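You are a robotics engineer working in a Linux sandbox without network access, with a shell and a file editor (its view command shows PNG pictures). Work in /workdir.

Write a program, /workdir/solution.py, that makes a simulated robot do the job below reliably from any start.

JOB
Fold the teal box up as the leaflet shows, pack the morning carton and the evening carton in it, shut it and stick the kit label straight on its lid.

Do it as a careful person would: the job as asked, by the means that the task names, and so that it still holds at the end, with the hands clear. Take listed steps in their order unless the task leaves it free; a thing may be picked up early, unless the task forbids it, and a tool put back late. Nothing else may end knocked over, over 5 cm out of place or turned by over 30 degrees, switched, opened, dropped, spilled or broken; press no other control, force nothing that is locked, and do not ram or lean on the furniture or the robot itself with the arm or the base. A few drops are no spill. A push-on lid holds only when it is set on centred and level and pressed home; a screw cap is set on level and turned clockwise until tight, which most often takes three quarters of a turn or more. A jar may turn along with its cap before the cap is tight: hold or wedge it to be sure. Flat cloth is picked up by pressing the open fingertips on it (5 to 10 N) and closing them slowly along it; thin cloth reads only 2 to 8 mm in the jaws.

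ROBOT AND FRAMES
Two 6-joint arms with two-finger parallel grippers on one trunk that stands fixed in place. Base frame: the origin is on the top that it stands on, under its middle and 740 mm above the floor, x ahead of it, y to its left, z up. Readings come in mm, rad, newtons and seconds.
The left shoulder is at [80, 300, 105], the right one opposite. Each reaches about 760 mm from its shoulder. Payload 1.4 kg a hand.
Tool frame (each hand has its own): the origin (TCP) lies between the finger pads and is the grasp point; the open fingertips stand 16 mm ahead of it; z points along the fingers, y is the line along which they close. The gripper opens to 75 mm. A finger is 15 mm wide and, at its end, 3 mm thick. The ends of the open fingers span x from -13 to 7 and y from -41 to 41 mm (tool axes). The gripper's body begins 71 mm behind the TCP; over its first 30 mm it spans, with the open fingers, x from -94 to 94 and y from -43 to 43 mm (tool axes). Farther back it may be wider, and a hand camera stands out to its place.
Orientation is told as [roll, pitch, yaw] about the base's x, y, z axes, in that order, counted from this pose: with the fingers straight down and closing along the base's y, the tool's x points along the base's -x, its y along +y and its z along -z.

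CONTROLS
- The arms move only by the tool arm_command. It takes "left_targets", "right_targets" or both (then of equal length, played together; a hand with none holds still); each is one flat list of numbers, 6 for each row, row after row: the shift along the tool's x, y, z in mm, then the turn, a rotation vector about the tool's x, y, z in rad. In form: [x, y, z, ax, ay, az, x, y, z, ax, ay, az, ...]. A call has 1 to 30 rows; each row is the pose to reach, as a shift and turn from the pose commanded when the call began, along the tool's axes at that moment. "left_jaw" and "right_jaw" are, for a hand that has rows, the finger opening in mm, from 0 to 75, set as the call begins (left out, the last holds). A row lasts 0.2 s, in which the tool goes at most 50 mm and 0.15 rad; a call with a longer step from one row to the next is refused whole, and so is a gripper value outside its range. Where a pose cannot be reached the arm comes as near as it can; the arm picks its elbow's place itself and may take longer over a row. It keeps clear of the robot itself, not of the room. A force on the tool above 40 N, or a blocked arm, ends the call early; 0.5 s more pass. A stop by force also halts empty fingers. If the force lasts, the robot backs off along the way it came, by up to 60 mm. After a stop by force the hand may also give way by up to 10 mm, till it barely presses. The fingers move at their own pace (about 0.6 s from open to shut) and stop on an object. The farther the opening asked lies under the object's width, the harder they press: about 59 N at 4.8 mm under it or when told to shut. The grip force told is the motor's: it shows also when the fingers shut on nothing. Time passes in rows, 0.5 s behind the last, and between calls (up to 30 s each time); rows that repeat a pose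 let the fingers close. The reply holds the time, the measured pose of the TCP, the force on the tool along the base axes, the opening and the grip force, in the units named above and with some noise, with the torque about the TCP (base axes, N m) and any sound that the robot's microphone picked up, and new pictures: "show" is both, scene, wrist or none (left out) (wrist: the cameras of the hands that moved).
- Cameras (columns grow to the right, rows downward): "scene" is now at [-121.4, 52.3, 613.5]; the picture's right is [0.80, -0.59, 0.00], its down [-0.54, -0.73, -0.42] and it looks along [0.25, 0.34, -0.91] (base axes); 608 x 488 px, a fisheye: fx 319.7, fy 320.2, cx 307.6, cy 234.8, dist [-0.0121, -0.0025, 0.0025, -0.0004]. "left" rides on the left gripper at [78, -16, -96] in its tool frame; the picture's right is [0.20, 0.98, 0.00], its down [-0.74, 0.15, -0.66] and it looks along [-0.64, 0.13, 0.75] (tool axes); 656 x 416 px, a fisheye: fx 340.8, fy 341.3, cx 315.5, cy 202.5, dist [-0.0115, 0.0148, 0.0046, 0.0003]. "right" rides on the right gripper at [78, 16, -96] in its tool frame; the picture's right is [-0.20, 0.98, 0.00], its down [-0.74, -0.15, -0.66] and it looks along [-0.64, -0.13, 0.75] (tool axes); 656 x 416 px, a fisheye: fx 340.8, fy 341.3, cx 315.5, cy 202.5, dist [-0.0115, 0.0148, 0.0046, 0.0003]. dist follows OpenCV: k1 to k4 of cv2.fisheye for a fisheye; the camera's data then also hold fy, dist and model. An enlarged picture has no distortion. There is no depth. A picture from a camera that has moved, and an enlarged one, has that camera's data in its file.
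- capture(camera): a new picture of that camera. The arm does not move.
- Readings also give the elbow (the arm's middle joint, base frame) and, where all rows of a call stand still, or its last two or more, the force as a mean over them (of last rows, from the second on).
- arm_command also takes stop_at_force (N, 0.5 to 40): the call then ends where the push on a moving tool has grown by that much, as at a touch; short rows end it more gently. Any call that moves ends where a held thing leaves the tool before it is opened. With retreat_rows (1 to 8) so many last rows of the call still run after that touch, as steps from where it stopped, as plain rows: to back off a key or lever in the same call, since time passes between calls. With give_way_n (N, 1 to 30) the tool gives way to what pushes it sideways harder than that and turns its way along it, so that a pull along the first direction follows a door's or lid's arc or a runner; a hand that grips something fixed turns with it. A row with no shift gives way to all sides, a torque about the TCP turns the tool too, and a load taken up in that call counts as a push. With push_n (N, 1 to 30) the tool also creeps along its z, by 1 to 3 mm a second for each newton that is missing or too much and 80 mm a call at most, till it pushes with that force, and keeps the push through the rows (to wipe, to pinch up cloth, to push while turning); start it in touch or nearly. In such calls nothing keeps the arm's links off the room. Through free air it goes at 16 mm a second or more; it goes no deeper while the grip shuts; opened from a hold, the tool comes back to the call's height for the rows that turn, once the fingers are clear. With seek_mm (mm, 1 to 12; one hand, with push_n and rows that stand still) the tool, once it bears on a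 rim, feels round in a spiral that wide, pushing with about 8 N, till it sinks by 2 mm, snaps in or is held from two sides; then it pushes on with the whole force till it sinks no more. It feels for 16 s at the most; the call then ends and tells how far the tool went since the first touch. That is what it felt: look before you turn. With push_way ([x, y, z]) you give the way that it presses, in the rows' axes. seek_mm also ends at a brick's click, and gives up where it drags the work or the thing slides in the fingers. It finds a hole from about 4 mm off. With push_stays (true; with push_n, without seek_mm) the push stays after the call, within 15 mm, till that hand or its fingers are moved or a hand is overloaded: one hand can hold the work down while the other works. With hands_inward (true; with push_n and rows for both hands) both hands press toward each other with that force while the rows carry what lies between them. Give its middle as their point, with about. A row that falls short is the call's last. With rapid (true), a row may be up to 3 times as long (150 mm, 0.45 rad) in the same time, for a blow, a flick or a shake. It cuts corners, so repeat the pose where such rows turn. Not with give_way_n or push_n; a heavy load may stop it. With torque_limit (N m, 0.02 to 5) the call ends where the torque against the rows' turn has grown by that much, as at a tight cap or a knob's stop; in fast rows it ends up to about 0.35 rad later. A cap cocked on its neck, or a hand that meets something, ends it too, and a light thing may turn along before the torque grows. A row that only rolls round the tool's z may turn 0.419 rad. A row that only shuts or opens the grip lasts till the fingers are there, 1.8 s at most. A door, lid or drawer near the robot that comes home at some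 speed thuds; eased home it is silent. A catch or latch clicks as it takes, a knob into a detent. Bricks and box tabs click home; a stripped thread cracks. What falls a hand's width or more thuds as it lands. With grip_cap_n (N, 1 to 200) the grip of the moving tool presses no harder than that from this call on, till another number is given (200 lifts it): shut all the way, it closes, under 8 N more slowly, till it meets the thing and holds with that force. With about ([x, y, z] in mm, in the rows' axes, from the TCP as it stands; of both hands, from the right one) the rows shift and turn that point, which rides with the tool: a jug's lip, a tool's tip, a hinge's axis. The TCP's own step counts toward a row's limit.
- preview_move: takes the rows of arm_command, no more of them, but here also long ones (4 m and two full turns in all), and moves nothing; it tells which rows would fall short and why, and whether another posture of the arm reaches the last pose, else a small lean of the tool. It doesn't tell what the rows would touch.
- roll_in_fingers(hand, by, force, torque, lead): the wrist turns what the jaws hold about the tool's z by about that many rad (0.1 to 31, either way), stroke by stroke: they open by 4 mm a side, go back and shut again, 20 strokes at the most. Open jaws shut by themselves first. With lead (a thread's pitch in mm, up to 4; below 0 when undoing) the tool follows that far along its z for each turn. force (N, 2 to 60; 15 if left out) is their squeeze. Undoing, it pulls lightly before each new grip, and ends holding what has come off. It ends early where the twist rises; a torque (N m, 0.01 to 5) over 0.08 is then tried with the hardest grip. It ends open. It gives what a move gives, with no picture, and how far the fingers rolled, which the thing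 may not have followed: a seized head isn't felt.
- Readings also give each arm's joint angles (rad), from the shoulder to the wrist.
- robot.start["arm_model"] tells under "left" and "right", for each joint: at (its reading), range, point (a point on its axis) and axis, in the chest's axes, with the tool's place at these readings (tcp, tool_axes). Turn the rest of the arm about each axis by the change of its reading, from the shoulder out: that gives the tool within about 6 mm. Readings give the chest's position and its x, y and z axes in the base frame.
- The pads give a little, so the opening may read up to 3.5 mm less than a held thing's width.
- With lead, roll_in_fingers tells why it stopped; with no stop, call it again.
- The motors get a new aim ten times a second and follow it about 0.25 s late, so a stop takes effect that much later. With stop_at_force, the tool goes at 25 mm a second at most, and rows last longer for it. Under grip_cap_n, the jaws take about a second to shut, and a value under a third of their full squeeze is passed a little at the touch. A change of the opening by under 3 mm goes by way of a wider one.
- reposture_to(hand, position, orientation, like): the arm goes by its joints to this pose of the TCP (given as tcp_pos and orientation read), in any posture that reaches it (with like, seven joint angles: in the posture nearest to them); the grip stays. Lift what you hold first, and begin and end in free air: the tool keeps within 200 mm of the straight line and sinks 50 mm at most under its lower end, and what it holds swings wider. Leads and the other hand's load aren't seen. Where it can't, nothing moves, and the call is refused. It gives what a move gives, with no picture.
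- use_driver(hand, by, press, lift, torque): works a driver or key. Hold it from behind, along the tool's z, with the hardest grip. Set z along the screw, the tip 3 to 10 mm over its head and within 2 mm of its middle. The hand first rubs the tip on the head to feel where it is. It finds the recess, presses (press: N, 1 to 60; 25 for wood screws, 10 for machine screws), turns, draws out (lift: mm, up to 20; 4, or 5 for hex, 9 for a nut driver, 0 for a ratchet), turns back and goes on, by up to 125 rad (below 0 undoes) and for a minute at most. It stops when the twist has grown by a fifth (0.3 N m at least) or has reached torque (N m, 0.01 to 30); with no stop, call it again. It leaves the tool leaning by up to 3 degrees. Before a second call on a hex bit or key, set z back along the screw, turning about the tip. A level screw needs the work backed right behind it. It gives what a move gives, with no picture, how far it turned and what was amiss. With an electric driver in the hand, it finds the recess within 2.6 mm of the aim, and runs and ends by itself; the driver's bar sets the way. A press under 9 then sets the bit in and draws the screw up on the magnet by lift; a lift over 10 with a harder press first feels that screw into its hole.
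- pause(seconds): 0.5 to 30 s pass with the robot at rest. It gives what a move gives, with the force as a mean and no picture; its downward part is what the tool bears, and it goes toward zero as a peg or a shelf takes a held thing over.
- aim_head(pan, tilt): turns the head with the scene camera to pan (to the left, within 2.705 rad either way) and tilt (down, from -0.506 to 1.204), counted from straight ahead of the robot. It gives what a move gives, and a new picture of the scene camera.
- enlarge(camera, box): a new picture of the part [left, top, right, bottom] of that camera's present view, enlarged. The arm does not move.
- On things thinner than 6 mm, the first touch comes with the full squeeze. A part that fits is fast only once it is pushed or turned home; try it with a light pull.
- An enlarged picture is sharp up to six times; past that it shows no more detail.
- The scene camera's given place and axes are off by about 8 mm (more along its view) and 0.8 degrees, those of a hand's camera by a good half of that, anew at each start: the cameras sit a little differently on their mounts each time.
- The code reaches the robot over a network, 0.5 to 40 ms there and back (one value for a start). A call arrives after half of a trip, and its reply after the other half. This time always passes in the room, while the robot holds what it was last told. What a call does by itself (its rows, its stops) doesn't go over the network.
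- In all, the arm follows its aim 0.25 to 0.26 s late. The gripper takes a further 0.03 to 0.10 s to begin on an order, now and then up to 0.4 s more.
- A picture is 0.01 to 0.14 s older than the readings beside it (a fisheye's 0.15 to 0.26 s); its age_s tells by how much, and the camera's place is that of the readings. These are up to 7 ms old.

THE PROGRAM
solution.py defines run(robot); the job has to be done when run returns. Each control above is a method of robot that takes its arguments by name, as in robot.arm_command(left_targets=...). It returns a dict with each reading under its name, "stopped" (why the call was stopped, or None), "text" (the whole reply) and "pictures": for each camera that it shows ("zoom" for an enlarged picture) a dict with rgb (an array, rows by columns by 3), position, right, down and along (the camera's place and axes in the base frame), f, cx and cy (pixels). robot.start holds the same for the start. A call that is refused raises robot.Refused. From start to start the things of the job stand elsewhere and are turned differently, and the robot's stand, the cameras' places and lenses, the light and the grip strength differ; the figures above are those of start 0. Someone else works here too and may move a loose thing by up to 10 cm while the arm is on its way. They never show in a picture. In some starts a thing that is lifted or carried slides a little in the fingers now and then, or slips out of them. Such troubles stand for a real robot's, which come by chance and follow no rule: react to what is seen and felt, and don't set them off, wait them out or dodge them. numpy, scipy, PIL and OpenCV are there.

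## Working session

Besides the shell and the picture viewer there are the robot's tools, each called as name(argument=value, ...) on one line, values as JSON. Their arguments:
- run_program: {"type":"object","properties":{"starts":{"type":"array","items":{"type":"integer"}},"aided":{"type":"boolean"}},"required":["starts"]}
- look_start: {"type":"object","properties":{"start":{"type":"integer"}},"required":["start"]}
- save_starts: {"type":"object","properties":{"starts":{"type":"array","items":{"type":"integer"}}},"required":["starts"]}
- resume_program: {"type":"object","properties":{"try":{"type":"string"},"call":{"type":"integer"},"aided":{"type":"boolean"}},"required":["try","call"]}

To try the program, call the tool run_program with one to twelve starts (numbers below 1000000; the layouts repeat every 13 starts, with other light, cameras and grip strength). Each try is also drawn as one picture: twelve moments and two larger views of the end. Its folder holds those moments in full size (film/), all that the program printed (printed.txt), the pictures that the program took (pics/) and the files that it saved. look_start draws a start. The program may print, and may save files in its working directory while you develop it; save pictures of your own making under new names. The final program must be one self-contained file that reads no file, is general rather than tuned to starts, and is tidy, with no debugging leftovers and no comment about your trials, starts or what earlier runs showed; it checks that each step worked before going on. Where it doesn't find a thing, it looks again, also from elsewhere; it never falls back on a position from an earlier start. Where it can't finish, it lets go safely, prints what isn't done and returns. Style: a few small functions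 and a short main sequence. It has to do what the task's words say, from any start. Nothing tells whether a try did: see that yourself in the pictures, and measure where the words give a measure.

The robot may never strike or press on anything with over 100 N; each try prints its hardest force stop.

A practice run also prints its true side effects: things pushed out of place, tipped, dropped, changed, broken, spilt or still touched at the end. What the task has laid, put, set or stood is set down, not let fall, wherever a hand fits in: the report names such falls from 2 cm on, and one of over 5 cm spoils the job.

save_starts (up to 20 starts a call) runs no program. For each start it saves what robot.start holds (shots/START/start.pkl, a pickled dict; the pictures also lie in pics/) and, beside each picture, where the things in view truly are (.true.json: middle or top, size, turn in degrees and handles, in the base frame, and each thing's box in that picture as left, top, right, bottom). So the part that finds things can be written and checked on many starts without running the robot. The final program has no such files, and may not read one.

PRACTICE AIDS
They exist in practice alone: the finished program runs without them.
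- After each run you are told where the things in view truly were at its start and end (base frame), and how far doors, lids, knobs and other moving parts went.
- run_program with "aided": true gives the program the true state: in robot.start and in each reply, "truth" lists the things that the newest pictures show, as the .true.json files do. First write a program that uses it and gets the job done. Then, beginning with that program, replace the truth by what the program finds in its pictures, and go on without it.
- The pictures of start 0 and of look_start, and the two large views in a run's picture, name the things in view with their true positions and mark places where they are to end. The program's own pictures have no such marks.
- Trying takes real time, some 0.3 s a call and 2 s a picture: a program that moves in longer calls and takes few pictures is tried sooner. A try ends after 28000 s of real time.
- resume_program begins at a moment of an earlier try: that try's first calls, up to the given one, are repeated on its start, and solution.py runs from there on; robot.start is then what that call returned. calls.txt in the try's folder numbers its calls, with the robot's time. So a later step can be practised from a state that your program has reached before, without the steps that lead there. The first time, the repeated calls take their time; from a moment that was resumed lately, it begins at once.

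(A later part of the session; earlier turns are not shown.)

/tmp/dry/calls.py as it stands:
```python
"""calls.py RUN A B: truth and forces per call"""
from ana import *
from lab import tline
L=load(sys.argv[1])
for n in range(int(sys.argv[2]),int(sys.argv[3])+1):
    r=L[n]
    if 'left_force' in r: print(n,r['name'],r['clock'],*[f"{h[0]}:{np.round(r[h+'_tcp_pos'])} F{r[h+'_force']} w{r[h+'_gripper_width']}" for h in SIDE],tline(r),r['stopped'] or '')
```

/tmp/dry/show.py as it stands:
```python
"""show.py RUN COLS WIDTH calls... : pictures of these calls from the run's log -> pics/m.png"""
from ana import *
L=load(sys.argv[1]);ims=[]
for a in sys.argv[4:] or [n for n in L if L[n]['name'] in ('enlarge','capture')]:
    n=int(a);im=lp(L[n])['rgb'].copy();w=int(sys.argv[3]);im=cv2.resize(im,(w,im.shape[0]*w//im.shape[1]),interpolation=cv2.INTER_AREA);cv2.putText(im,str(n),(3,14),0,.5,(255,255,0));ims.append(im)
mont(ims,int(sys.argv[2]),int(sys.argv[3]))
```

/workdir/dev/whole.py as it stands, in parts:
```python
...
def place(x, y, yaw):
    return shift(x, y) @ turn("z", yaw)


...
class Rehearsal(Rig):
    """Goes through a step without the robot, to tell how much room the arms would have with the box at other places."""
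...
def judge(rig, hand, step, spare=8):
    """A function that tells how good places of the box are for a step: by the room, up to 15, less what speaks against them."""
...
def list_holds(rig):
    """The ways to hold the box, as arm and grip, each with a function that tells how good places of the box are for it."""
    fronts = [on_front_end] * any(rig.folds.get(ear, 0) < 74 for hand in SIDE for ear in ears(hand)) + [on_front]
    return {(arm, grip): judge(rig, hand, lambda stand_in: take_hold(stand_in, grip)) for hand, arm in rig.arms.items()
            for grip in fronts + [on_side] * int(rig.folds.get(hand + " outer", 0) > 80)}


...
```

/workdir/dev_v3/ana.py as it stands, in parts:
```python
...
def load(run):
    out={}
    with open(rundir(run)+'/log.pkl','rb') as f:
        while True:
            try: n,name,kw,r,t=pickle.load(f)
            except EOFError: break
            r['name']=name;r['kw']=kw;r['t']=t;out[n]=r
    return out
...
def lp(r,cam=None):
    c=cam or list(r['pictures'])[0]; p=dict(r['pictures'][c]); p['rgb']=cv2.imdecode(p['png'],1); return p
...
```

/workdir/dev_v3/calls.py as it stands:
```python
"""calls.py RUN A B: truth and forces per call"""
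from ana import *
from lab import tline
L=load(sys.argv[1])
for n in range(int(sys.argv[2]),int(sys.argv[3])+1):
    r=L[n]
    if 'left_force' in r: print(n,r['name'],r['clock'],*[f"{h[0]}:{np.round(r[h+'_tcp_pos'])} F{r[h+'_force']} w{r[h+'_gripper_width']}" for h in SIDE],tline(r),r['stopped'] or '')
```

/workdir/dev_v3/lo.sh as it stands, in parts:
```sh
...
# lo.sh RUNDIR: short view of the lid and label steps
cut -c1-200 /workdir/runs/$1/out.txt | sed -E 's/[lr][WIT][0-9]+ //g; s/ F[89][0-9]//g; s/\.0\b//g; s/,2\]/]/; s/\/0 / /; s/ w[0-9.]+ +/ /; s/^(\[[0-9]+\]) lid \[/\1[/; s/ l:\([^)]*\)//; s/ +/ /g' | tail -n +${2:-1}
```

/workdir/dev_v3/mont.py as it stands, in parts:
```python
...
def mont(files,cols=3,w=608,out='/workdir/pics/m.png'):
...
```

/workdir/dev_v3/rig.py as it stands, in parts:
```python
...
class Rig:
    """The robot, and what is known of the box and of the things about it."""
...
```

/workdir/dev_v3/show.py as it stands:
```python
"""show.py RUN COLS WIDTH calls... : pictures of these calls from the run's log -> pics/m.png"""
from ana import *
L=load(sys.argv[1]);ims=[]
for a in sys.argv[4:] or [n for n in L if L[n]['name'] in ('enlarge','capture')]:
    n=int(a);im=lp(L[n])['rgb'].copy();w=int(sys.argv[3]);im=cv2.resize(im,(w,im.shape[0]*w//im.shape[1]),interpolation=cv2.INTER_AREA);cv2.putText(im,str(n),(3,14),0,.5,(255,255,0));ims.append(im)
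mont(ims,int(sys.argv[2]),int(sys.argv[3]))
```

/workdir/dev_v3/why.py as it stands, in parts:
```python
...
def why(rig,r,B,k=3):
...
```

```bash
cd /workdir/dev; grep -A1 "TROUBLE a pose" ../runs/084_start68/out.txt | tail -1 | sed -E 's/[lr][WIT][0-9]+ //g'| cut -c1-330; awk '/place_label/{p=1} p' ../runs/084_start70/out.txt | grep located | head -14 | cut -c1-90; grep -n 'def bring_to_box' -A14 pack.py | cut -d- -f2-; grep -n '^def locate' -A48 find.py | cut -d- -f2-; cat why.py; grep -n 'class Rehearsal' -A200 plan.py | cut -d- -f2- | grep -v '^$'
```

```text
[581] then l:(-1.0 -59.7 70.2) e(0.0 0.0 0.0) F(-0.0 0.0 0.0) w12.1 r:(33.9 -1.8 59.9) e(0.0 0.0 0.0) F(0.0 0.0 0.0) w0.0  box[254,142,2]-76/0 B91 F84 lid91 tuck88 <581:left hand out of reach, approached as far as the arm can: row 10 (row 10: the arm would meet the robot's body;>
[572] located q0.89 B(294.7 -128.9 -92.4) err(-0.5 0.1 0.2) B92/91 
[578] located q0.92 B(294.6 -128.7 -92.4) err(-0.7 0.1 0.2) B92/91 
[583] located q0.91 B(294.5 -128.8 -92.4) err(-0.6 -0.1 0.2) B92/91 
[588] located q0.91 B(294.5 -128.8 -92.4) err(-0.6 -0.1 0.2) B92/91 
[589] located q0.88 B(294.7 -128.9 -92.4) err(-0.5 0.1 0.2) B92/91 
[631] located q0.90 B(294.4 -129.6 -92.5) err(0.2 -0.1 0.1) B92/91 
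[669] located q0.87 B(294.5 -129.4 -92.4) err(-0.0 0.0 0.1) B92/91 
102:def bring_to_box(arm, station):
    """Brings a hand to a station in the box's frame, and follows the box if it is then found elsewhere."""
    for _ in range(3):
        arm.travel(arm.rig.box @ station)
        locate(arm.rig, least=0.4)
        if length(place_of(inverse(arm.rig.box) @ arm.goal @ inverse(station))) < 12:
            return
    raise Trouble("the box does not stay in its place")


def set_down(arm, T):
    arm.move(shift(z=10) @ T, T, (T, -2 * Z), step=10)
    arm.rig.note("put", arm)  # dev
    arm.load = []
    arm.move(arm.goal, jaw=54, rest=3)
100:def locate(rig, panels=(), least=0.6):
    """Finds the box anew, with the angles of its loose walls and of some more panels; if too little fits, it is sought all about."""
    if rig.scene is None:
        return
    panels = dict.fromkeys([wall for wall, fast in (("back", 180), ("front", 82)) if 0 < rig.folds.get(wall, 0) < fast] + list(panels))
    held = any(rig.folds.get(hand + " inner") == 90 for hand in SIDE)
    ranges = {name: {"base": (-80, 0), "back": (66 * held, 110)}.get(name, (0, 110)) for name in panels}
    box, folds, share = fit_box(look_at(rig, rig.card()), rig.box, rig.folds, ranges)
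    if share < least and not any(arm.trail for arm in rig.arms.values()):
        rig.note(f"poor fit {share:.2f}")  # dev
        rig.park()
        agreement, steps = overlap(look_about(rig), rig.box), np.arange(-140, 141, 20)
        places = rig.box @ place(*grid(steps, steps, np.arange(-0.9, 1, 0.15)))
        rig.box = rough_fit(rig.scene, best((agreement(B, rig.folds), B) for B in places)[1], rig.folds, {})[0]
        box, folds, share = fit_box(look_at(rig, rig.card(), 25), rig.box, rig.folds, ranges)
    rig.fitted = box, folds, share, panels  # dev
    rig.note("located", box=True)  # dev
    rig.check(share > 0.4, "the box does not look as it should")
    rig.box = box
    rig.folds.update({name: folds[name] if abs(folds[name]) > 7 else 0 for name in panels})


def relocate(rig, **folds):
    """Finds the box anew close by while the hands hide most of it and keep panels at known angles."""
    rig.folds.update(folds)
    if rig.scene is not None:
        box, _, share = fit_box(look_at(rig, rig.card()), rig.box, rig.folds, {})
        rig.fitted = box, _, share, folds  # dev
        rig.note("located", box=True)  # dev
        if share > 0.55:
            rig.box = box
"""why.py LAYOUT steps [x,y,yaw ...]: what limits the steps at these places, or at their best places"""
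import sys,inspect
from lab import *
import fake
class R: start=pickle.load(open('/workdir/shots/10/start.pkl','rb'))
EARS={f'{s} {w} ear':88 for s in SIDE for w in ('front','back')}
def sh(h): return {f'{h} {p}':90 for p in ('outer','top','inner')}
def STEPS(h):
    o='left' if h=='right' else 'right';T={'front':85,'back':85,**EARS,**sh(h),**sh(o)};W={**T,'left wing':88,'right wing':88};E={'back':67,'front':64,**EARS};S={'back':85,'front':85,**EARS,**sh(o)}
    return {'lift':(lift_lid,{}),'back':(bend_back,{}),'front':(bend_front,{'back':47}),'grip':(grip_front,{'back':42,'front':50}),'back2':(raise_back,{'back':42,'front':54}),
    'fear':(fold_front_ear,{'back':75,'front':64}),'bear':(fold_back_ear,{'back':70,'front':64}),'raise':(raise_side,E),'side1':(close_first_side,{**E,h+' outer':48}),
    'raise2':(raise_side,S),'side2':(close_second_side,{**S,h+' outer':48}),'wing':(fold_wing,T),'tuck':(fold_tuck,W),'shut':(shut_lid,{**W,'tuck':57})}
_play=Rehearsal.play
def play(self,paths,jaw=None,cap=200):
    n=len(self.moments);_play(self,paths,jaw,cap)
    fr=[f for f in inspect.stack(0) if f.function not in ('play','move','travel','leave','rise','release','park','pinch','follow')][0]
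    src=open(fr.filename).read().split('\n');d=max(i for i in range(fr.lineno) if src[i].startswith('def '))
    self.__dict__.setdefault('tags',[]).extend([f'{fr.function}+{fr.lineno-d-1}']*(len(self.moments)-n))
Rehearsal.play=play
def why(rig,r,B,k=3):
    bad={}
    for (m,tall),tag in zip(r.moments,r.tags):
        bs=[]
        for h,(T,push,jaw) in m.items():
            q=joints(h,B@T);qq=rig.arms[h].joints(B@T);led=qq+give(h,qq,B[:3,:3]@push);j=np.minimum(qq-LOW,HIGH-qq).argmin();b=balls(h,q)
            tips=np.vstack([b[:10],as_balls(carry(B@T,[(0,s*jaw/2,16) for s in (1,-1)]))]);O=rig.obstacles();g=[post_gap(tips,o[None]) for o in O]
            for key,v in [(f'J{j+1}{"-+"[int(qq[j]>(LOW+HIGH)[j]/2)]}',leeway(qq)),('led',leeway(led)+12),('pole' if gap(b[:10],BODY[4:])==body_gap(b) else 'body',min(body_gap(balls(h,qq)),body_gap(balls(h,led)))),('table',(b[1:10,2]-b[1:10,3]).min()+8),(f'thing{O[np.argmin(g),3]:.0f}',min(g)),('card',gap(b[FOREARM_BALLS],as_balls(carry(B,tall)))+5 if len(tall) else 99),('parked',gap(b[:10],balls(rig.arms[h].other.hand,PARKED)[14:]))]:
                if v<bad.get(h[0]+key,(999,))[0]: bad[h[0]+key]=v,tag
            bs.append(balls(h,np.stack([q,led]))[:,:13])
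        if len(bs)==2 and (v:=gap(*bs).min())<bad.get('arms',(999,))[0]: bad['arms']=v,tag
    rims=np.array([folded(dict(f))[::5] for f in r.shapes]);c=crowding(B,np.vstack(rims),rig.obstacles())+1000*round(float(crowding(B,np.vstack(rims[:,rims[...,2].max(0)>15]),FEET)))
    return (f'c{c:.0f} ' if c else '')+'; '.join(f'{n} {v:.0f} {t}' for n,(v,t) in sorted(bad.items(),key=lambda x:x[1])[:k] if v<10)
if __name__=='__main__':
  for no in map(int,sys.argv[1].split(',')):
    rig=Rig(R);fake.setup(rig,no)
    for n in STEPS('left') if sys.argv[2]=='all' else sys.argv[2].split(','):
        for h in SIDE:
            f,rig.folds=STEPS(h)[n];r=Rehearsal(rig,h,f)
            for p in sys.argv[3:]:
                x,y,a=eval(p);print(no,n,h[0],p,why(rig,r,place(x,y,np.radians(a))))
            if not sys.argv[3:]:
                s,B=best_place(rig,judge(rig,h,f),place(220,rig.box[1,3]/2,-1.57))
                if s<7: print(no,n,h[0],f'{s:.0f}',np.round(place_of(B)*[1,1,57.3]).astype(int),why(rig,r,B),flush=True)
24:class Rehearsal(Rig):
    """Goes through a step without the robot, to tell how much room the arms would have with the box at other places."""
    def __init__(self, rig, hand, step):
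        super().__init__(rig.robot)
        self.real, self.folds, self.borders, self.walls = rig, dict(rig.folds), 0 * LANES, rig.walls
        self.arms, self.busy, self.moments = {hand: StandIn(self, hand) for hand in SIDE}, {}, []
        self.shapes = {tuple(self.folds.items())}
        self.swept = {}
        step(self.arms[hand])
        for arm in self.in_turn():
            arm.park()
    def check(self, good, complaint):
        pass
    def call(self, control, **arguments):
        pass
    def will_sweep(self, **folds):
        self.swept = folds
    def play(self, paths, jaw=None, cap=200):
        self.shapes.add(tuple(self.folds.items()))
        rim = np.vstack([folded({**self.folds, **folds})[::6] for folds in [{}] + [self.swept] * bool(self.swept)])
        tall = rim[rim[:, 2] > 100]
        for arm, path in paths.items():
            arm.jaw = arm.jaw if jaw is None else jaw
            for arm.goal, arm.push in path[::-5][::-1]:
                self.busy[arm.hand] = arm.goal, arm.push, arm.jaw
                self.moments.append((dict(self.busy), tall))
    def room(self, places):
        rooms, known = [], {}
        for moment, tall in self.moments:
            for hand, (T, push, jaw) in moment.items():
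                if id(T) not in known:
                    arm = self.real.arms[hand]
                    q = arm.joints(places @ T)
                    # The robot keeps clear of itself by the poses that it is told, which lead by what the joints give.
                    led = q + give(hand, q, places[..., :3, :3] @ push)
                    known[id(T)] = own = balls(hand, np.stack([joints(hand, places @ T), led]))
                    rooms += [arm.room(places @ T, jaw), leeway(led) + 12, body_gap(own).min(0) - 5]
                if len(tall) and (id(T), len(tall)) not in known:
                    known[id(T), len(tall)] = card = as_balls(carry(places[..., None, :, :], tall))
                    rooms.append(gap(known[id(T)][0][FOREARM_BALLS], card) + 5)
            if len(moment) == 2:
                rooms.append(gap(*(known[id(T)][..., :13, :] for T, *_ in moment.values())).min(0))
        self.rooms = rooms  # dev
        return np.min(rooms, 0)
def crowding(places, points, posts, low=22):
    """How badly points of the box would be in the way of posts at each of the places; low posts matter less."""
    spots = as_balls(carry(places[..., None, :, :], points))
    return np.max([((25 - post_gap(spots, post[None])) / 10) ** 3 * min(post[3] / low, 1) for post in posts], 0, initial=0)
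def overhang(rig, places, points):
    """How far points of the box lie beyond the free table."""
    spots = carry(places[..., None, :, :], np.array(points, float))
    return (spots[..., 0] - np.interp(spots[..., 1], LANES, rig.borders)).max(-1)
def ill_luck(rig, attempt, places):
    """How often an attempt has gone wrong with the box at about each of the places."""
    return sum(np.exp(-length(place_of(inverse(B) @ places) / [30, 30, 0.2]) ** 2) for failed, B in rig.mishaps if failed == attempt)
def judge(rig, hand, step, spare=8):
    """A function that tells how good places of the box are for a step: by the room, up to 15, less what speaks against them."""
    rehearsal = Rehearsal(rig, hand, step)
    rims = np.array([folded(dict(folds))[::5] for folds in rehearsal.shapes])
    passed, raised = (np.unique(np.vstack(points), axis=0) for points in (rims, rims[:, rims[..., 2].max(0) > 15]))
    def merit(places):
        over = overhang(rig, places, [(-70, 51.5, 0), (70, 51.5, 0)]) + spare - 13 * (rig.folds.get("back", 0) > 60)
        against = crowding(places, passed, rig.obstacles()) + crowding(places, raised, FEET) + 2 * np.maximum(over, 0)
        remote = np.maximum(np.abs(places[..., :2, 3]) - [335, 190], 0).sum(-1) / 14
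        return np.minimum(rehearsal.room(places), 15) - against - remote - 6 * ill_luck(rig, (step, hand), places)
    return merit
def all_of(*merits):
    return lambda places: np.min([merit(places) for merit in merits], 0)
def any_of(*merits):
    return lambda places: np.max([merit(places) for merit in merits], 0)
def best_place(rig, merit, start):
    """The best merit that a random search finds not needlessly far from a start, and its place."""
    draw, fittest = rig.chance.uniform, start[None]
    others = np.vstack([place_of(start) + draw(-1, 1, (200, 3)) * [70, 150, 0.6], draw([160, -280, -2.4], [340, 280, -0.75], (300, 3))])
    for spread in (0.6, 0.3, 0.12, 0):
        places = np.concatenate([fittest, place(*others.T)])
        scores = merit(places) - length(place_of(inverse(start) @ places) * [0.02, 0.02, 3])
        fittest = places[np.argsort(-scores)[:5]]
        others = place_of(fittest).repeat(50, 0) + spread * draw(-1, 1, (250, 3)) * [70, 150, 0.6]
    return scores.max(), fittest[0]
```

```bash
cd /workdir/dev; python3 calls.py 84_70 569 583 | cut -c1-230; grep -n 'def travel' -A22 rig.py | cut -d- -f2-; grep -n '    def play' -A40 rig.py | cut -d- -f2- | grep -v '^$'; grep -E 'borders|search' ../runs/084_start64/out.txt | tail -5 | cut -c1-130;  grep -E 'borders' ../runs/084_start70/out.txt | tail -1 | cut -c1-130; python3 why.py 12 tuck 252,58,-91 254,-125,-107 250,133,-71 285,-109,-53 280,0,-90 240,0,-90
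```

```text
569 arm_command 1336.9 l:[185. 484. 126.] F[0.2, -0.2, -0.5] w5.8 r:[ 330. -379.  223.] F[-0.1, 0.5, -1.3] w62.3 box[291,-123,2]-92/0 B91 F84 lid91 rW94 tuck88 
570 arm_command 1337.8 l:[186. 482. 120.] F[-0.3, 1.8, 1.9] w0.3 r:[ 330. -379.  223.] F[-0.8, 0.7, -1.1] w62.3 box[291,-123,2]-92/0 B91 F84 lid91 rW94 tuck88 
571 arm_command 1341.1 l:[178. 481. 172.] F[-2.5, 0.0, -2.8] w0.3 r:[ 330. -379.  224.] F[-0.6, -0.2, -1.3] w62.3 box[291,-123,2]-92/0 B91 F84 lid91 rW94 tuck88 
573 arm_command 1348.2 l:[344. -56. 158.] F[0.7, -0.7, 2.3] w0.3 r:[ 330. -379.  223.] F[0.5, 0.4, -0.3] w62.3 box[291,-123,2]-92/0 B91 F84 lT92 lW97 lid91 tuck88 
574 arm_command 1349.7 l:[ 268. -120.  130.] F[0.4, -0.4, 2.0] w0.3 r:[ 330. -379.  223.] F[-0.4, 1.2, -0.7] w62.3 box[291,-123,2]-92/0 B91 F84 lT92 lW97 lid91 rW94 tuck88 
576 arm_command 1355.9 l:[318. 393. 217.] F[2.4, 0.2, -0.5] w0.3 r:[ 330. -379.  224.] F[-1.2, -0.8, -1.1] w62.3 box[291,-123,2]-92/0 B91 F84 lid91 rW94 tuck88 
577 aim_head 1356.9 l:[318. 393. 218.] F[0.5, -0.6, -2.2] w0.3 r:[ 330. -379.  224.] F[-1.3, 0.3, -0.7] w62.3 box[291,-123,2]-92/0 B91 F84 lT92 lW97 lid91 rW94 tuck88 
579 arm_command 1364.0 l:[ 266. -120.  131.] F[-0.5, 0.7, 3.3] w0.3 r:[ 330. -379.  224.] F[-0.6, 0.7, -0.4] w62.3 box[291,-123,2]-92/0 B91 F84 lT92 lW97 lid91 rW94 tuck88 
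581 arm_command 1370.2 l:[318. 392. 218.] F[2.1, -1.0, 2.3] w0.3 r:[ 330. -379.  224.] F[0.0, 0.8, -0.6] w62.3 box[291,-123,2]-92/0 B91 F84 lT92 lW97 lid91 rW94 tuck88 
582 aim_head 1371.3 l:[318. 393. 218.] F[1.7, 0.5, 1.8] w0.3 r:[ 330. -379.  224.] F[-0.7, 0.3, -0.7] w62.3 box[291,-123,2]-92/0 B91 F84 lT92 lW97 lid91 rW94 tuck88 
219:    def travel(self, station, jaw=None):
        """Lets go of the box and goes through free air to a station, joint by joint."""
        self.release()
        if self.lost:
            self.regain()
        self.jaw, end = self.jaw if jaw is None else jaw, self.joints(station[0] if isinstance(station, tuple) else station)
        self.rig.check(leeway(end) > -60, f"the {self.hand} hand cannot reach there")
        stops = self.route(within_ranges(self.hand, end))
        way = [np.linspace(a, b, int(15 * self.strides(np.linspace(a, b, 13)).max()) + 2)[1:] for a, b in zip(stops, stops[1:])]
        self.rig.play({self: [(T, np.zeros(3)) for T in true_pose(self.hand, self.errors, np.vstack(way))]}, jaw)

    def park(self, posture=PARKED):
        if np.abs(self.wanted - posture).max() > 0.15:
            self.travel(forward(self.hand, posture))

    def look(self):
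        self.rig.call("pause", seconds=0.5)
        view = View(self.rig.robot.capture(camera=self.hand)["pictures"][self.hand])
        view.pose = self.pose @ mount(self.hand) @ from_row(self.errors[16:])
        return view


class Rig:
283:    def play(self, paths, jaw=None, cap=200):
        """Plays the arms' paths together; the jaw and the cap on its force are those of the first arm."""
        n, first = max(len(path) for path in paths.values()), next(iter(paths))
        ways = {arm: arm.commands((path + path[-1:] * n)[:n]) for arm, path in paths.items()}
        parts = np.floor(np.max([arm.strides(way) for arm, way in ways.items()], 0)).astype(int) + 1
        marks = np.cumsum(np.repeat(1 / parts, parts))
        order = {} if jaw is None else {first.hand + "_jaw": float(jaw), "grip_cap_n": cap}
        first.jaw, self.mover = first.jaw if jaw is None else jaw, first.hand
        for chunk in np.split(marks, range(30, len(marks), 30)):
            for arm, way in ways.items():
                poses = forward(arm.hand, np.transpose([np.interp(chunk, range(n + 1), column) for column in way.T]))
                order[arm.hand + "_targets"], arm.sent = to_row(inverse(arm.sent) @ poses).ravel().tolist(), poses[-1]
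            reply, order = self.call("arm_command", **order), {}
            if reply["stopped"] or re.search(rf"would meet|out of reach.*: row (\d+, )*{len(chunk)} \(", reply["text"]):
                return self.take_up(paths, chunk, reply["stopped"] or "a pose was out of reach")
    def take_up(self, paths, chunk, why):
        """A stop resets both arms' commands. They go on if all it means is that card has left fingers that carry nothing."""
        before = {arm: (arm.goal, arm.push) for arm in self.arms.values()}
        for arm in before:
            arm.restart(arm.read, lost=1)
        stop = re.search(r"row (\d+) \((\w+) hand\).*left the tool", why)
        if not stop or self.arms[stop[2]].load or self.arms[stop[2]].grip:
            for arm in paths:
                arm.cut_trail()
                if re.search(arm.hand + " hand out of reach.*would meet", self.state["text"]):
                    arm.refused = np.vstack([arm.refused, arm.q])
            raise Trouble(why)
        done = int(chunk[min(int(stop[1]), len(chunk)) - 1])
        self.play({arm: arm.way(paths.get(arm, [])[done:] or [station]) for arm, station in before.items()})
[89] search label 0.00 None  
[90] search morning 0.73 [ 229.  -248.5  176. ]  
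[91] search evening 0.88 [ 126.1 -161.4  -37. ]  
[95] search label 0.69 [162.1 501.8 115. ]  
[98] borders [300 300 300 300 300 300 300 300 304 304 304 304 304 304 304 304 304 304 304 304 304] walls 0  
[98] borders [316 316 316 316 316 316 320 320 320 320 320 320 320 320 320 324 324 324 324 324 324] walls 0  
12 tuck l 252,58,-91 lJ3+ -39 fold_tuck+11; lbody -33 fold_tuck+11; lled -27 fold_tuck+11
12 tuck l 254,-125,-107 c20 rthing17 8 grip_side+8
12 tuck l 250,133,-71 lJ2- -132 fold_tuck+11; lled -120 fold_tuck+11; lbody -38 fold_tuck+11
12 tuck l 285,-109,-53 c1 rthing17 8 grip_side+4
12 tuck l 280,0,-90 lJ3+ -5 fold_tuck+11; lled 7 fold_tuck+11; lbody 7 fold_tuck+11
12 tuck l 240,0,-90 lJ3+ -22 fold_tuck+11; lbody -13 fold_tuck+11; lled -10 fold_tuck+11
12 tuck r 252,58,-91 
12 tuck r 254,-125,-107 c20 rJ2- -111 fold_tuck+11; rled -99 fold_tuck+11; rbody -33 fold_tuck+11
12 tuck r 250,133,-71 lJ4+ 7 grip_side+3
12 tuck r 285,-109,-53 c1 rJ4+ -214 fold_tuck+8; rJ6+ -207 fold_tuck+14; rled -202 fold_tuck+8
12 tuck r 280,0,-90 rJ3+ -5 fold_tuck+11; rled 7 fold_tuck+11; rbody 7 fold_tuck+11
12 tuck r 240,0,-90 rJ3+ -22 fold_tuck+11; rbody -13 fold_tuck+11; rled -10 fold_tuck+11
```

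```bash
cd /workdir/dev; grep -n '^def look_at' -B14 -A22 find.py | cut -d- -f2- | grep -v '^$'; cat > w_.py <<'E'
from why import *
for s,t in (('64','1107'),('68',''),('74','')):
    t=t or re.findall(r't=(\d+) \S+ shut_box\n\[\d+\] >> fold_tuck',open(f'../runs/084_start{s}/out.txt').read())[0]
    f=min(glob.glob(f'../runs/084_start{s}/*.save'),key=lambda f:abs(float(f.split('/')[-1][:-5])-float(t)))
    d=pickle.load(open(f,'rb'));rig=Rig(R);d.pop('n')
    for h,a in d.pop('arms').items(): rig.arms[h].__dict__.update(a)
    rig.__dict__.update(d);print(s,{k:int(v) for k,v in rig.folds.items() if v!=90},rig.borders[[5,10,15]],[(f[0].__name__,f[1]) for f,B in rig.mishaps])
    for h,ps in (('right',((252,58,-91),(250,133,-71),(270,50,-90))),('left',((254,-125,-107),(252,-60,-90),(270,-50,-90)))):
        r=Rehearsal(rig,h,fold_tuck);J=judge(rig,h,fold_tuck);H=list_holds(rig)
        for x,y,a in ps: B=place(x,y,np.radians(a));print(h[0],x,y,a,round(float(J(B))),[round(float(m(B))) for m in H.values()],why(rig,r,B))
E
python3 w_.py
```

```text
LANES = np.arange(-400, 401, 10.0)
TOPS = {"blank": CARD, "label": 75, "morning": 17, "evening": 17}
def screens(rig):
    """Balls round all of the robot that may stand before the head's camera."""
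    return np.vstack([arm.balls(joints(arm.hand, arm.pose)) for arm in rig.arms.values()] + [BODY[BODY[:, 2] > 0]]) + [0, 0, 0, 7]
def look_about(rig, pan=0.0):
    rig.scene = View(rig.call("aim_head", pan=pan, tilt=1.1)["pictures"]["scene"], rig.scene_error, screens(rig))
    return rig.scene
19:def look_at(rig, points, border=15):
    """An enlarged picture of the points from the head's camera."""
    uv, size = rig.scene.pixels(points), np.array(rig.scene.red.shape[::-1])
    half = min(np.ptp(uv, axis=0).max() / 2 + border, size[1] / 2 - 1)
    middle = np.clip((uv.min(0) + uv.max(0)) / 2, half, size - half - 1)
    part = np.r_[middle - half, middle + half].astype(int).tolist()
    return View(rig.robot.enlarge(camera="scene", box=part)["pictures"]["zoom"], rig.scene_error, screens(rig))
def likeness(view, name, guess, span, turns=range(0, 360, 10)):
    """How plainly a thing is seen, 1 at best, and the pose of its top face in the plane of a guess and within a span of it."""
    cell = 7 if name == "blank" else 3
    score, T = match(view, name, match(view, name, guess, span, turns, cell)[1], 2 * cell, range(-7, 8), cell / 3)
    steps, drawn = np.arange(-270.0, 270), np.full((540, 540), 255, np.uint8)
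    for colour, corners in PATTERNS[name]:
        cv2.fillConvexPoly(drawn, np.int32(corners) + 270, colour)
    seen = view.plan(view.colours, T, steps, steps)
    shown = min(seen[drawn == colour, colour].mean() for colour in dict(PATTERNS[name]))
    view.score = score + round(shown, 1) * 100  # dev
    return (score, T) if score > 0.22 and shown > 0.28 else (0, None)
def recognise(*arguments):
64 {'back': 87, 'base': 0, 'front': 88, 'left wing': 97, 'right wing': 95} [300. 300. 300.] []
r 252 58 -91 -19 [15, 15, 15, 14] rJ4- -19 fold_tuck+11; rled -7 fold_tuck+11
r 250 133 -71 -26 [-37, -17, -10, -10] rJ4- -1 fold_tuck+11
r 270 50 -90 -44 [-10, -10, -10, -10] rJ4- -19 fold_tuck+11; rled -7 fold_tuck+11
l 254 -125 -107 -32 [-14, -14, -33, -15] lJ4- -2 fold_tuck+11; lled 10 fold_tuck+11
l 252 -60 -90 -15 [15, 15, 15, 15] lJ4- -15 fold_tuck+11; lled -3 fold_tuck+11
l 270 -50 -90 -48 [-18, -18, -18, -18] lJ4- -15 fold_tuck+11; lled -3 fold_tuck+11
68 {'back': 88, 'base': 0, 'front': 87, 'left wing': 98, 'right wing': 94} [320. 320. 320.] []
r 252 58 -91 -10 [15, 15, 15, 14] rJ4- -10 fold_tuck+11; rled 2 fold_tuck+11
r 250 133 -71 6 [-13, 7, 14, 14] rJ4- 7 fold_tuck+11; lJ4+ 8 grip_side+3
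r 270 50 -90 -11 [14, 14, 14, 14] rJ4- -10 fold_tuck+11; rled 2 fold_tuck+11
l 254 -125 -107 1 [15, 15, -9, 13] lJ4- 1 fold_tuck+11
l 252 -60 -90 -13 [15, 15, 15, 15] lJ4- -13 fold_tuck+11; lled -1 fold_tuck+11
l 270 -50 -90 -14 [14, 14, 14, 14] lJ4- -13 fold_tuck+11; lled -1 fold_tuck+11
74 {'back': 87, 'base': 0, 'front': 85, 'left wing': 95, 'right wing': 97} [316. 316. 316.] []
r 252 58 -91 -332 [-316, -332, -278, -278] c292 lthing75 -40 grip_side+5; rJ4- -11 fold_tuck+11; rled 1 fold_tuck+11
r 250 133 -71 -272 [-263, -272, -247, -229] c230 lthing75 -33 grip_side+4; rJ4- 7 fold_tuck+11; lJ4+ 10 grip_side+3
r 270 50 -90 -298 [-295, -298, -257, -250] c256 lthing75 -33 grip_side+4; rJ4- -11 fold_tuck+11; rled 1 fold_tuck+11
l 254 -125 -107 0 [10, 10, -10, 5] lJ4- 5 fold_tuck+11
l 252 -60 -90 -9 [15, 14, 15, 15] lJ4- -9 fold_tuck+11; lled 3 fold_tuck+11
l 270 -50 -90 -18 [6, -4, 6, 6] lJ4- -9 fold_tuck+11; lled 3 fold_tuck+11
```

```bash
cd /workdir/dev; grep -n '^def leeway' -A6 *.py | grep -v 'final\|whole' | cut -d- -f3- | grep -v '^$'; grep -n '^def within_ranges' -A16 kin.py | cut -d- -f2- | grep -v '^$'; grep -h 'poor fit' ../runs/084_start70/out.txt | tr '\n' ' '; grep -H 'poor fit' ../runs/084_*/out.txt | cut -d/ -f3 | uniq -c; grep -H borders ../runs/0{75_start12,76_start38,78_start51}/out.txt | cut -c1-100; python3 show.py 84_70 2 450 575 578
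```

```text
kin.py:225:def leeway(q):
    """The joints' least distance from their limits, reckoned as millimetres of room."""
    return 200 * (np.minimum(q - LOW, HIGH - q).min(-1) - 0.02)
def rpy_pose(p, rpy):
    return frame(Rotation.from_euler("xyz", rpy).as_matrix() @ DOWN, p)
165:def within_ranges(hand, q):
    """Brings joint angles within their ranges; the other joints make up for that at the fingertips as far as they can."""
    tips = carry(forward(hand, q), TIP)
    for _ in range(4):
        q = np.clip(q, LOW + 0.03, HIGH - 0.03)
        free = levers(hand, q) * (np.minimum(q - LOW, HIGH - q) > 0.031)[..., None]
        miss = 1e-3 * (tips - carry(forward(hand, q), TIP))
        q = q + np.einsum("...ji,...j->...i", np.linalg.pinv(free, 0.1), miss).clip(-0.1, 0.1)
    return np.clip(q, LOW + 0.03, HIGH - 0.03)
def give(hand, q, push):
    """How far the soft joints give way when the fingertips exert a force, short of where the arm would count as blocked."""
    arms = levers(hand, q)
    angles = np.einsum("...ij,...j->...i", arms, push) / STIFFNESS
    return angles / np.maximum(length(np.einsum("...ij,...i->...j", arms, angles)) / 0.078, 1)[..., None]
[575] poor fit 0.37   [580] poor fit 0.33   [585] poor fit 0.30         3 084_start70
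      1 084_start71
../runs/075_start12/out.txt:[16] borders [316 316 316 316 316 316 316 316 316 316 316 316 320 320 32
../runs/075_start12/out.txt:[98] borders [300 300 300 300 300 300 300 304 304 300 300 300 304 304 30
../runs/076_start38/out.txt:[16] borders [324 324 324 324 324 324 324 324 324 324 324 324 324 324 32
../runs/076_start38/out.txt:[98] borders [300 300 308 308 308 308 304 300 304 300 304 304 304 304 30
../runs/078_start51/out.txt:[16] borders [312 312 312 312 312 312 312 312 312 312 312 312 312 312 31
../runs/078_start51/out.txt:[98] borders [304 304 304 304 304 304 304 304 304 304 304 304 304 304 30
```

View /workdir/pics/m.png

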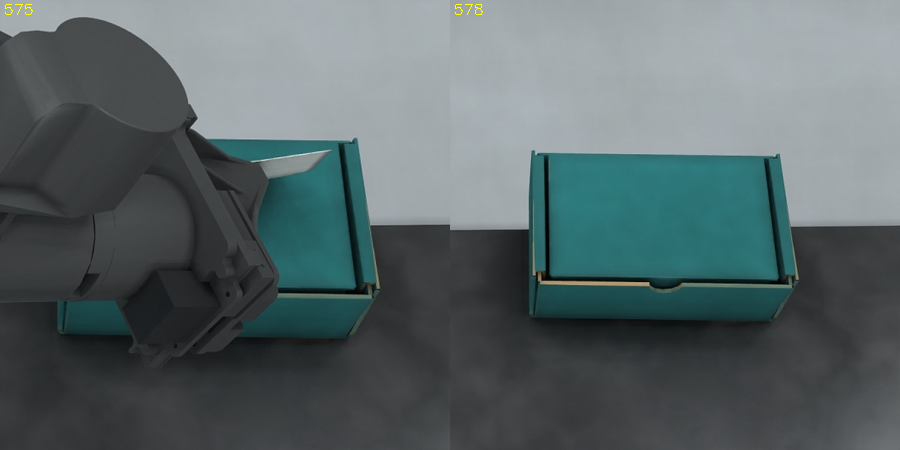

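```bash
cd /workdir/dev; cat > s2_.py <<'E'
from ana import *
ims=[]
for r,n in (('84_65',580),('84_66',610),('84_68',575),('84_71',670),('84_73',740),('84_75',520),('85_63',211),('85_65',114)):
    L=load(r);im=cv2.resize(lp(L[n])['rgb'],(280,280),interpolation=cv2.INTER_AREA);cv2.putText(im,r,(3,14),0,.5,(255,255,0));ims.append(im)
mont(ims,4,280)
E
python3 s2_.py; grep -n 'class View' -A48 see.py | cut -d- -f2- | grep -v '^$' | grep -n -i -A7 'screen\|hid' | cut -d- -f2- | head -30; grep -n '"label"' see.py box.py | cut -c1-200
```

```text
3:    def __init__(self, picture, error=SAME, screens=np.zeros((0, 4))):
4:        self.lens, self.rgb, self.screens = picture, picture["rgb"], screens
        axes = np.transpose([picture["right"], picture["down"], picture["along"]])
        self.pose = frame(Rotation.from_matrix(axes).as_matrix(), picture["position"]) @ error
        self.red, self.green, self.blue = cv2.split(cv2.GaussianBlur(self.rgb.astype(np.float32), (0, 0), 0.7))
        self.teal = np.minimum(self.green, self.blue + 10) - self.red
    @cached_property
    def colours(self):
        """How surely each pixel is teal, yellow, purple and white; the grey ones tell the camera's colour cast."""
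-
33:    def screened(self, points):
 self.pose[:3, 3], self.screens[:, :3] - self.pose[:3, 3]
        along = unit(rays) @ middles.T
 along**2 < self.screens[:, 3] ** 2) & (along < length(rays)[..., None] + 20)).any(-1)
def outline(name):
    return np.array([(x, y, 0.0) for _, corners in PATTERNS[name] for x, y in corners])
def sample(image, uv, outside=np.nan):
    return map_coordinates(image, [uv[..., 1], uv[..., 0]], order=1, cval=outside)
see.py:17:    "label": [(WHITE, patch(-30, 30, -42.5, 42.5)), (YELLOW, patch(-30, 30, 29, 42.5))],
```

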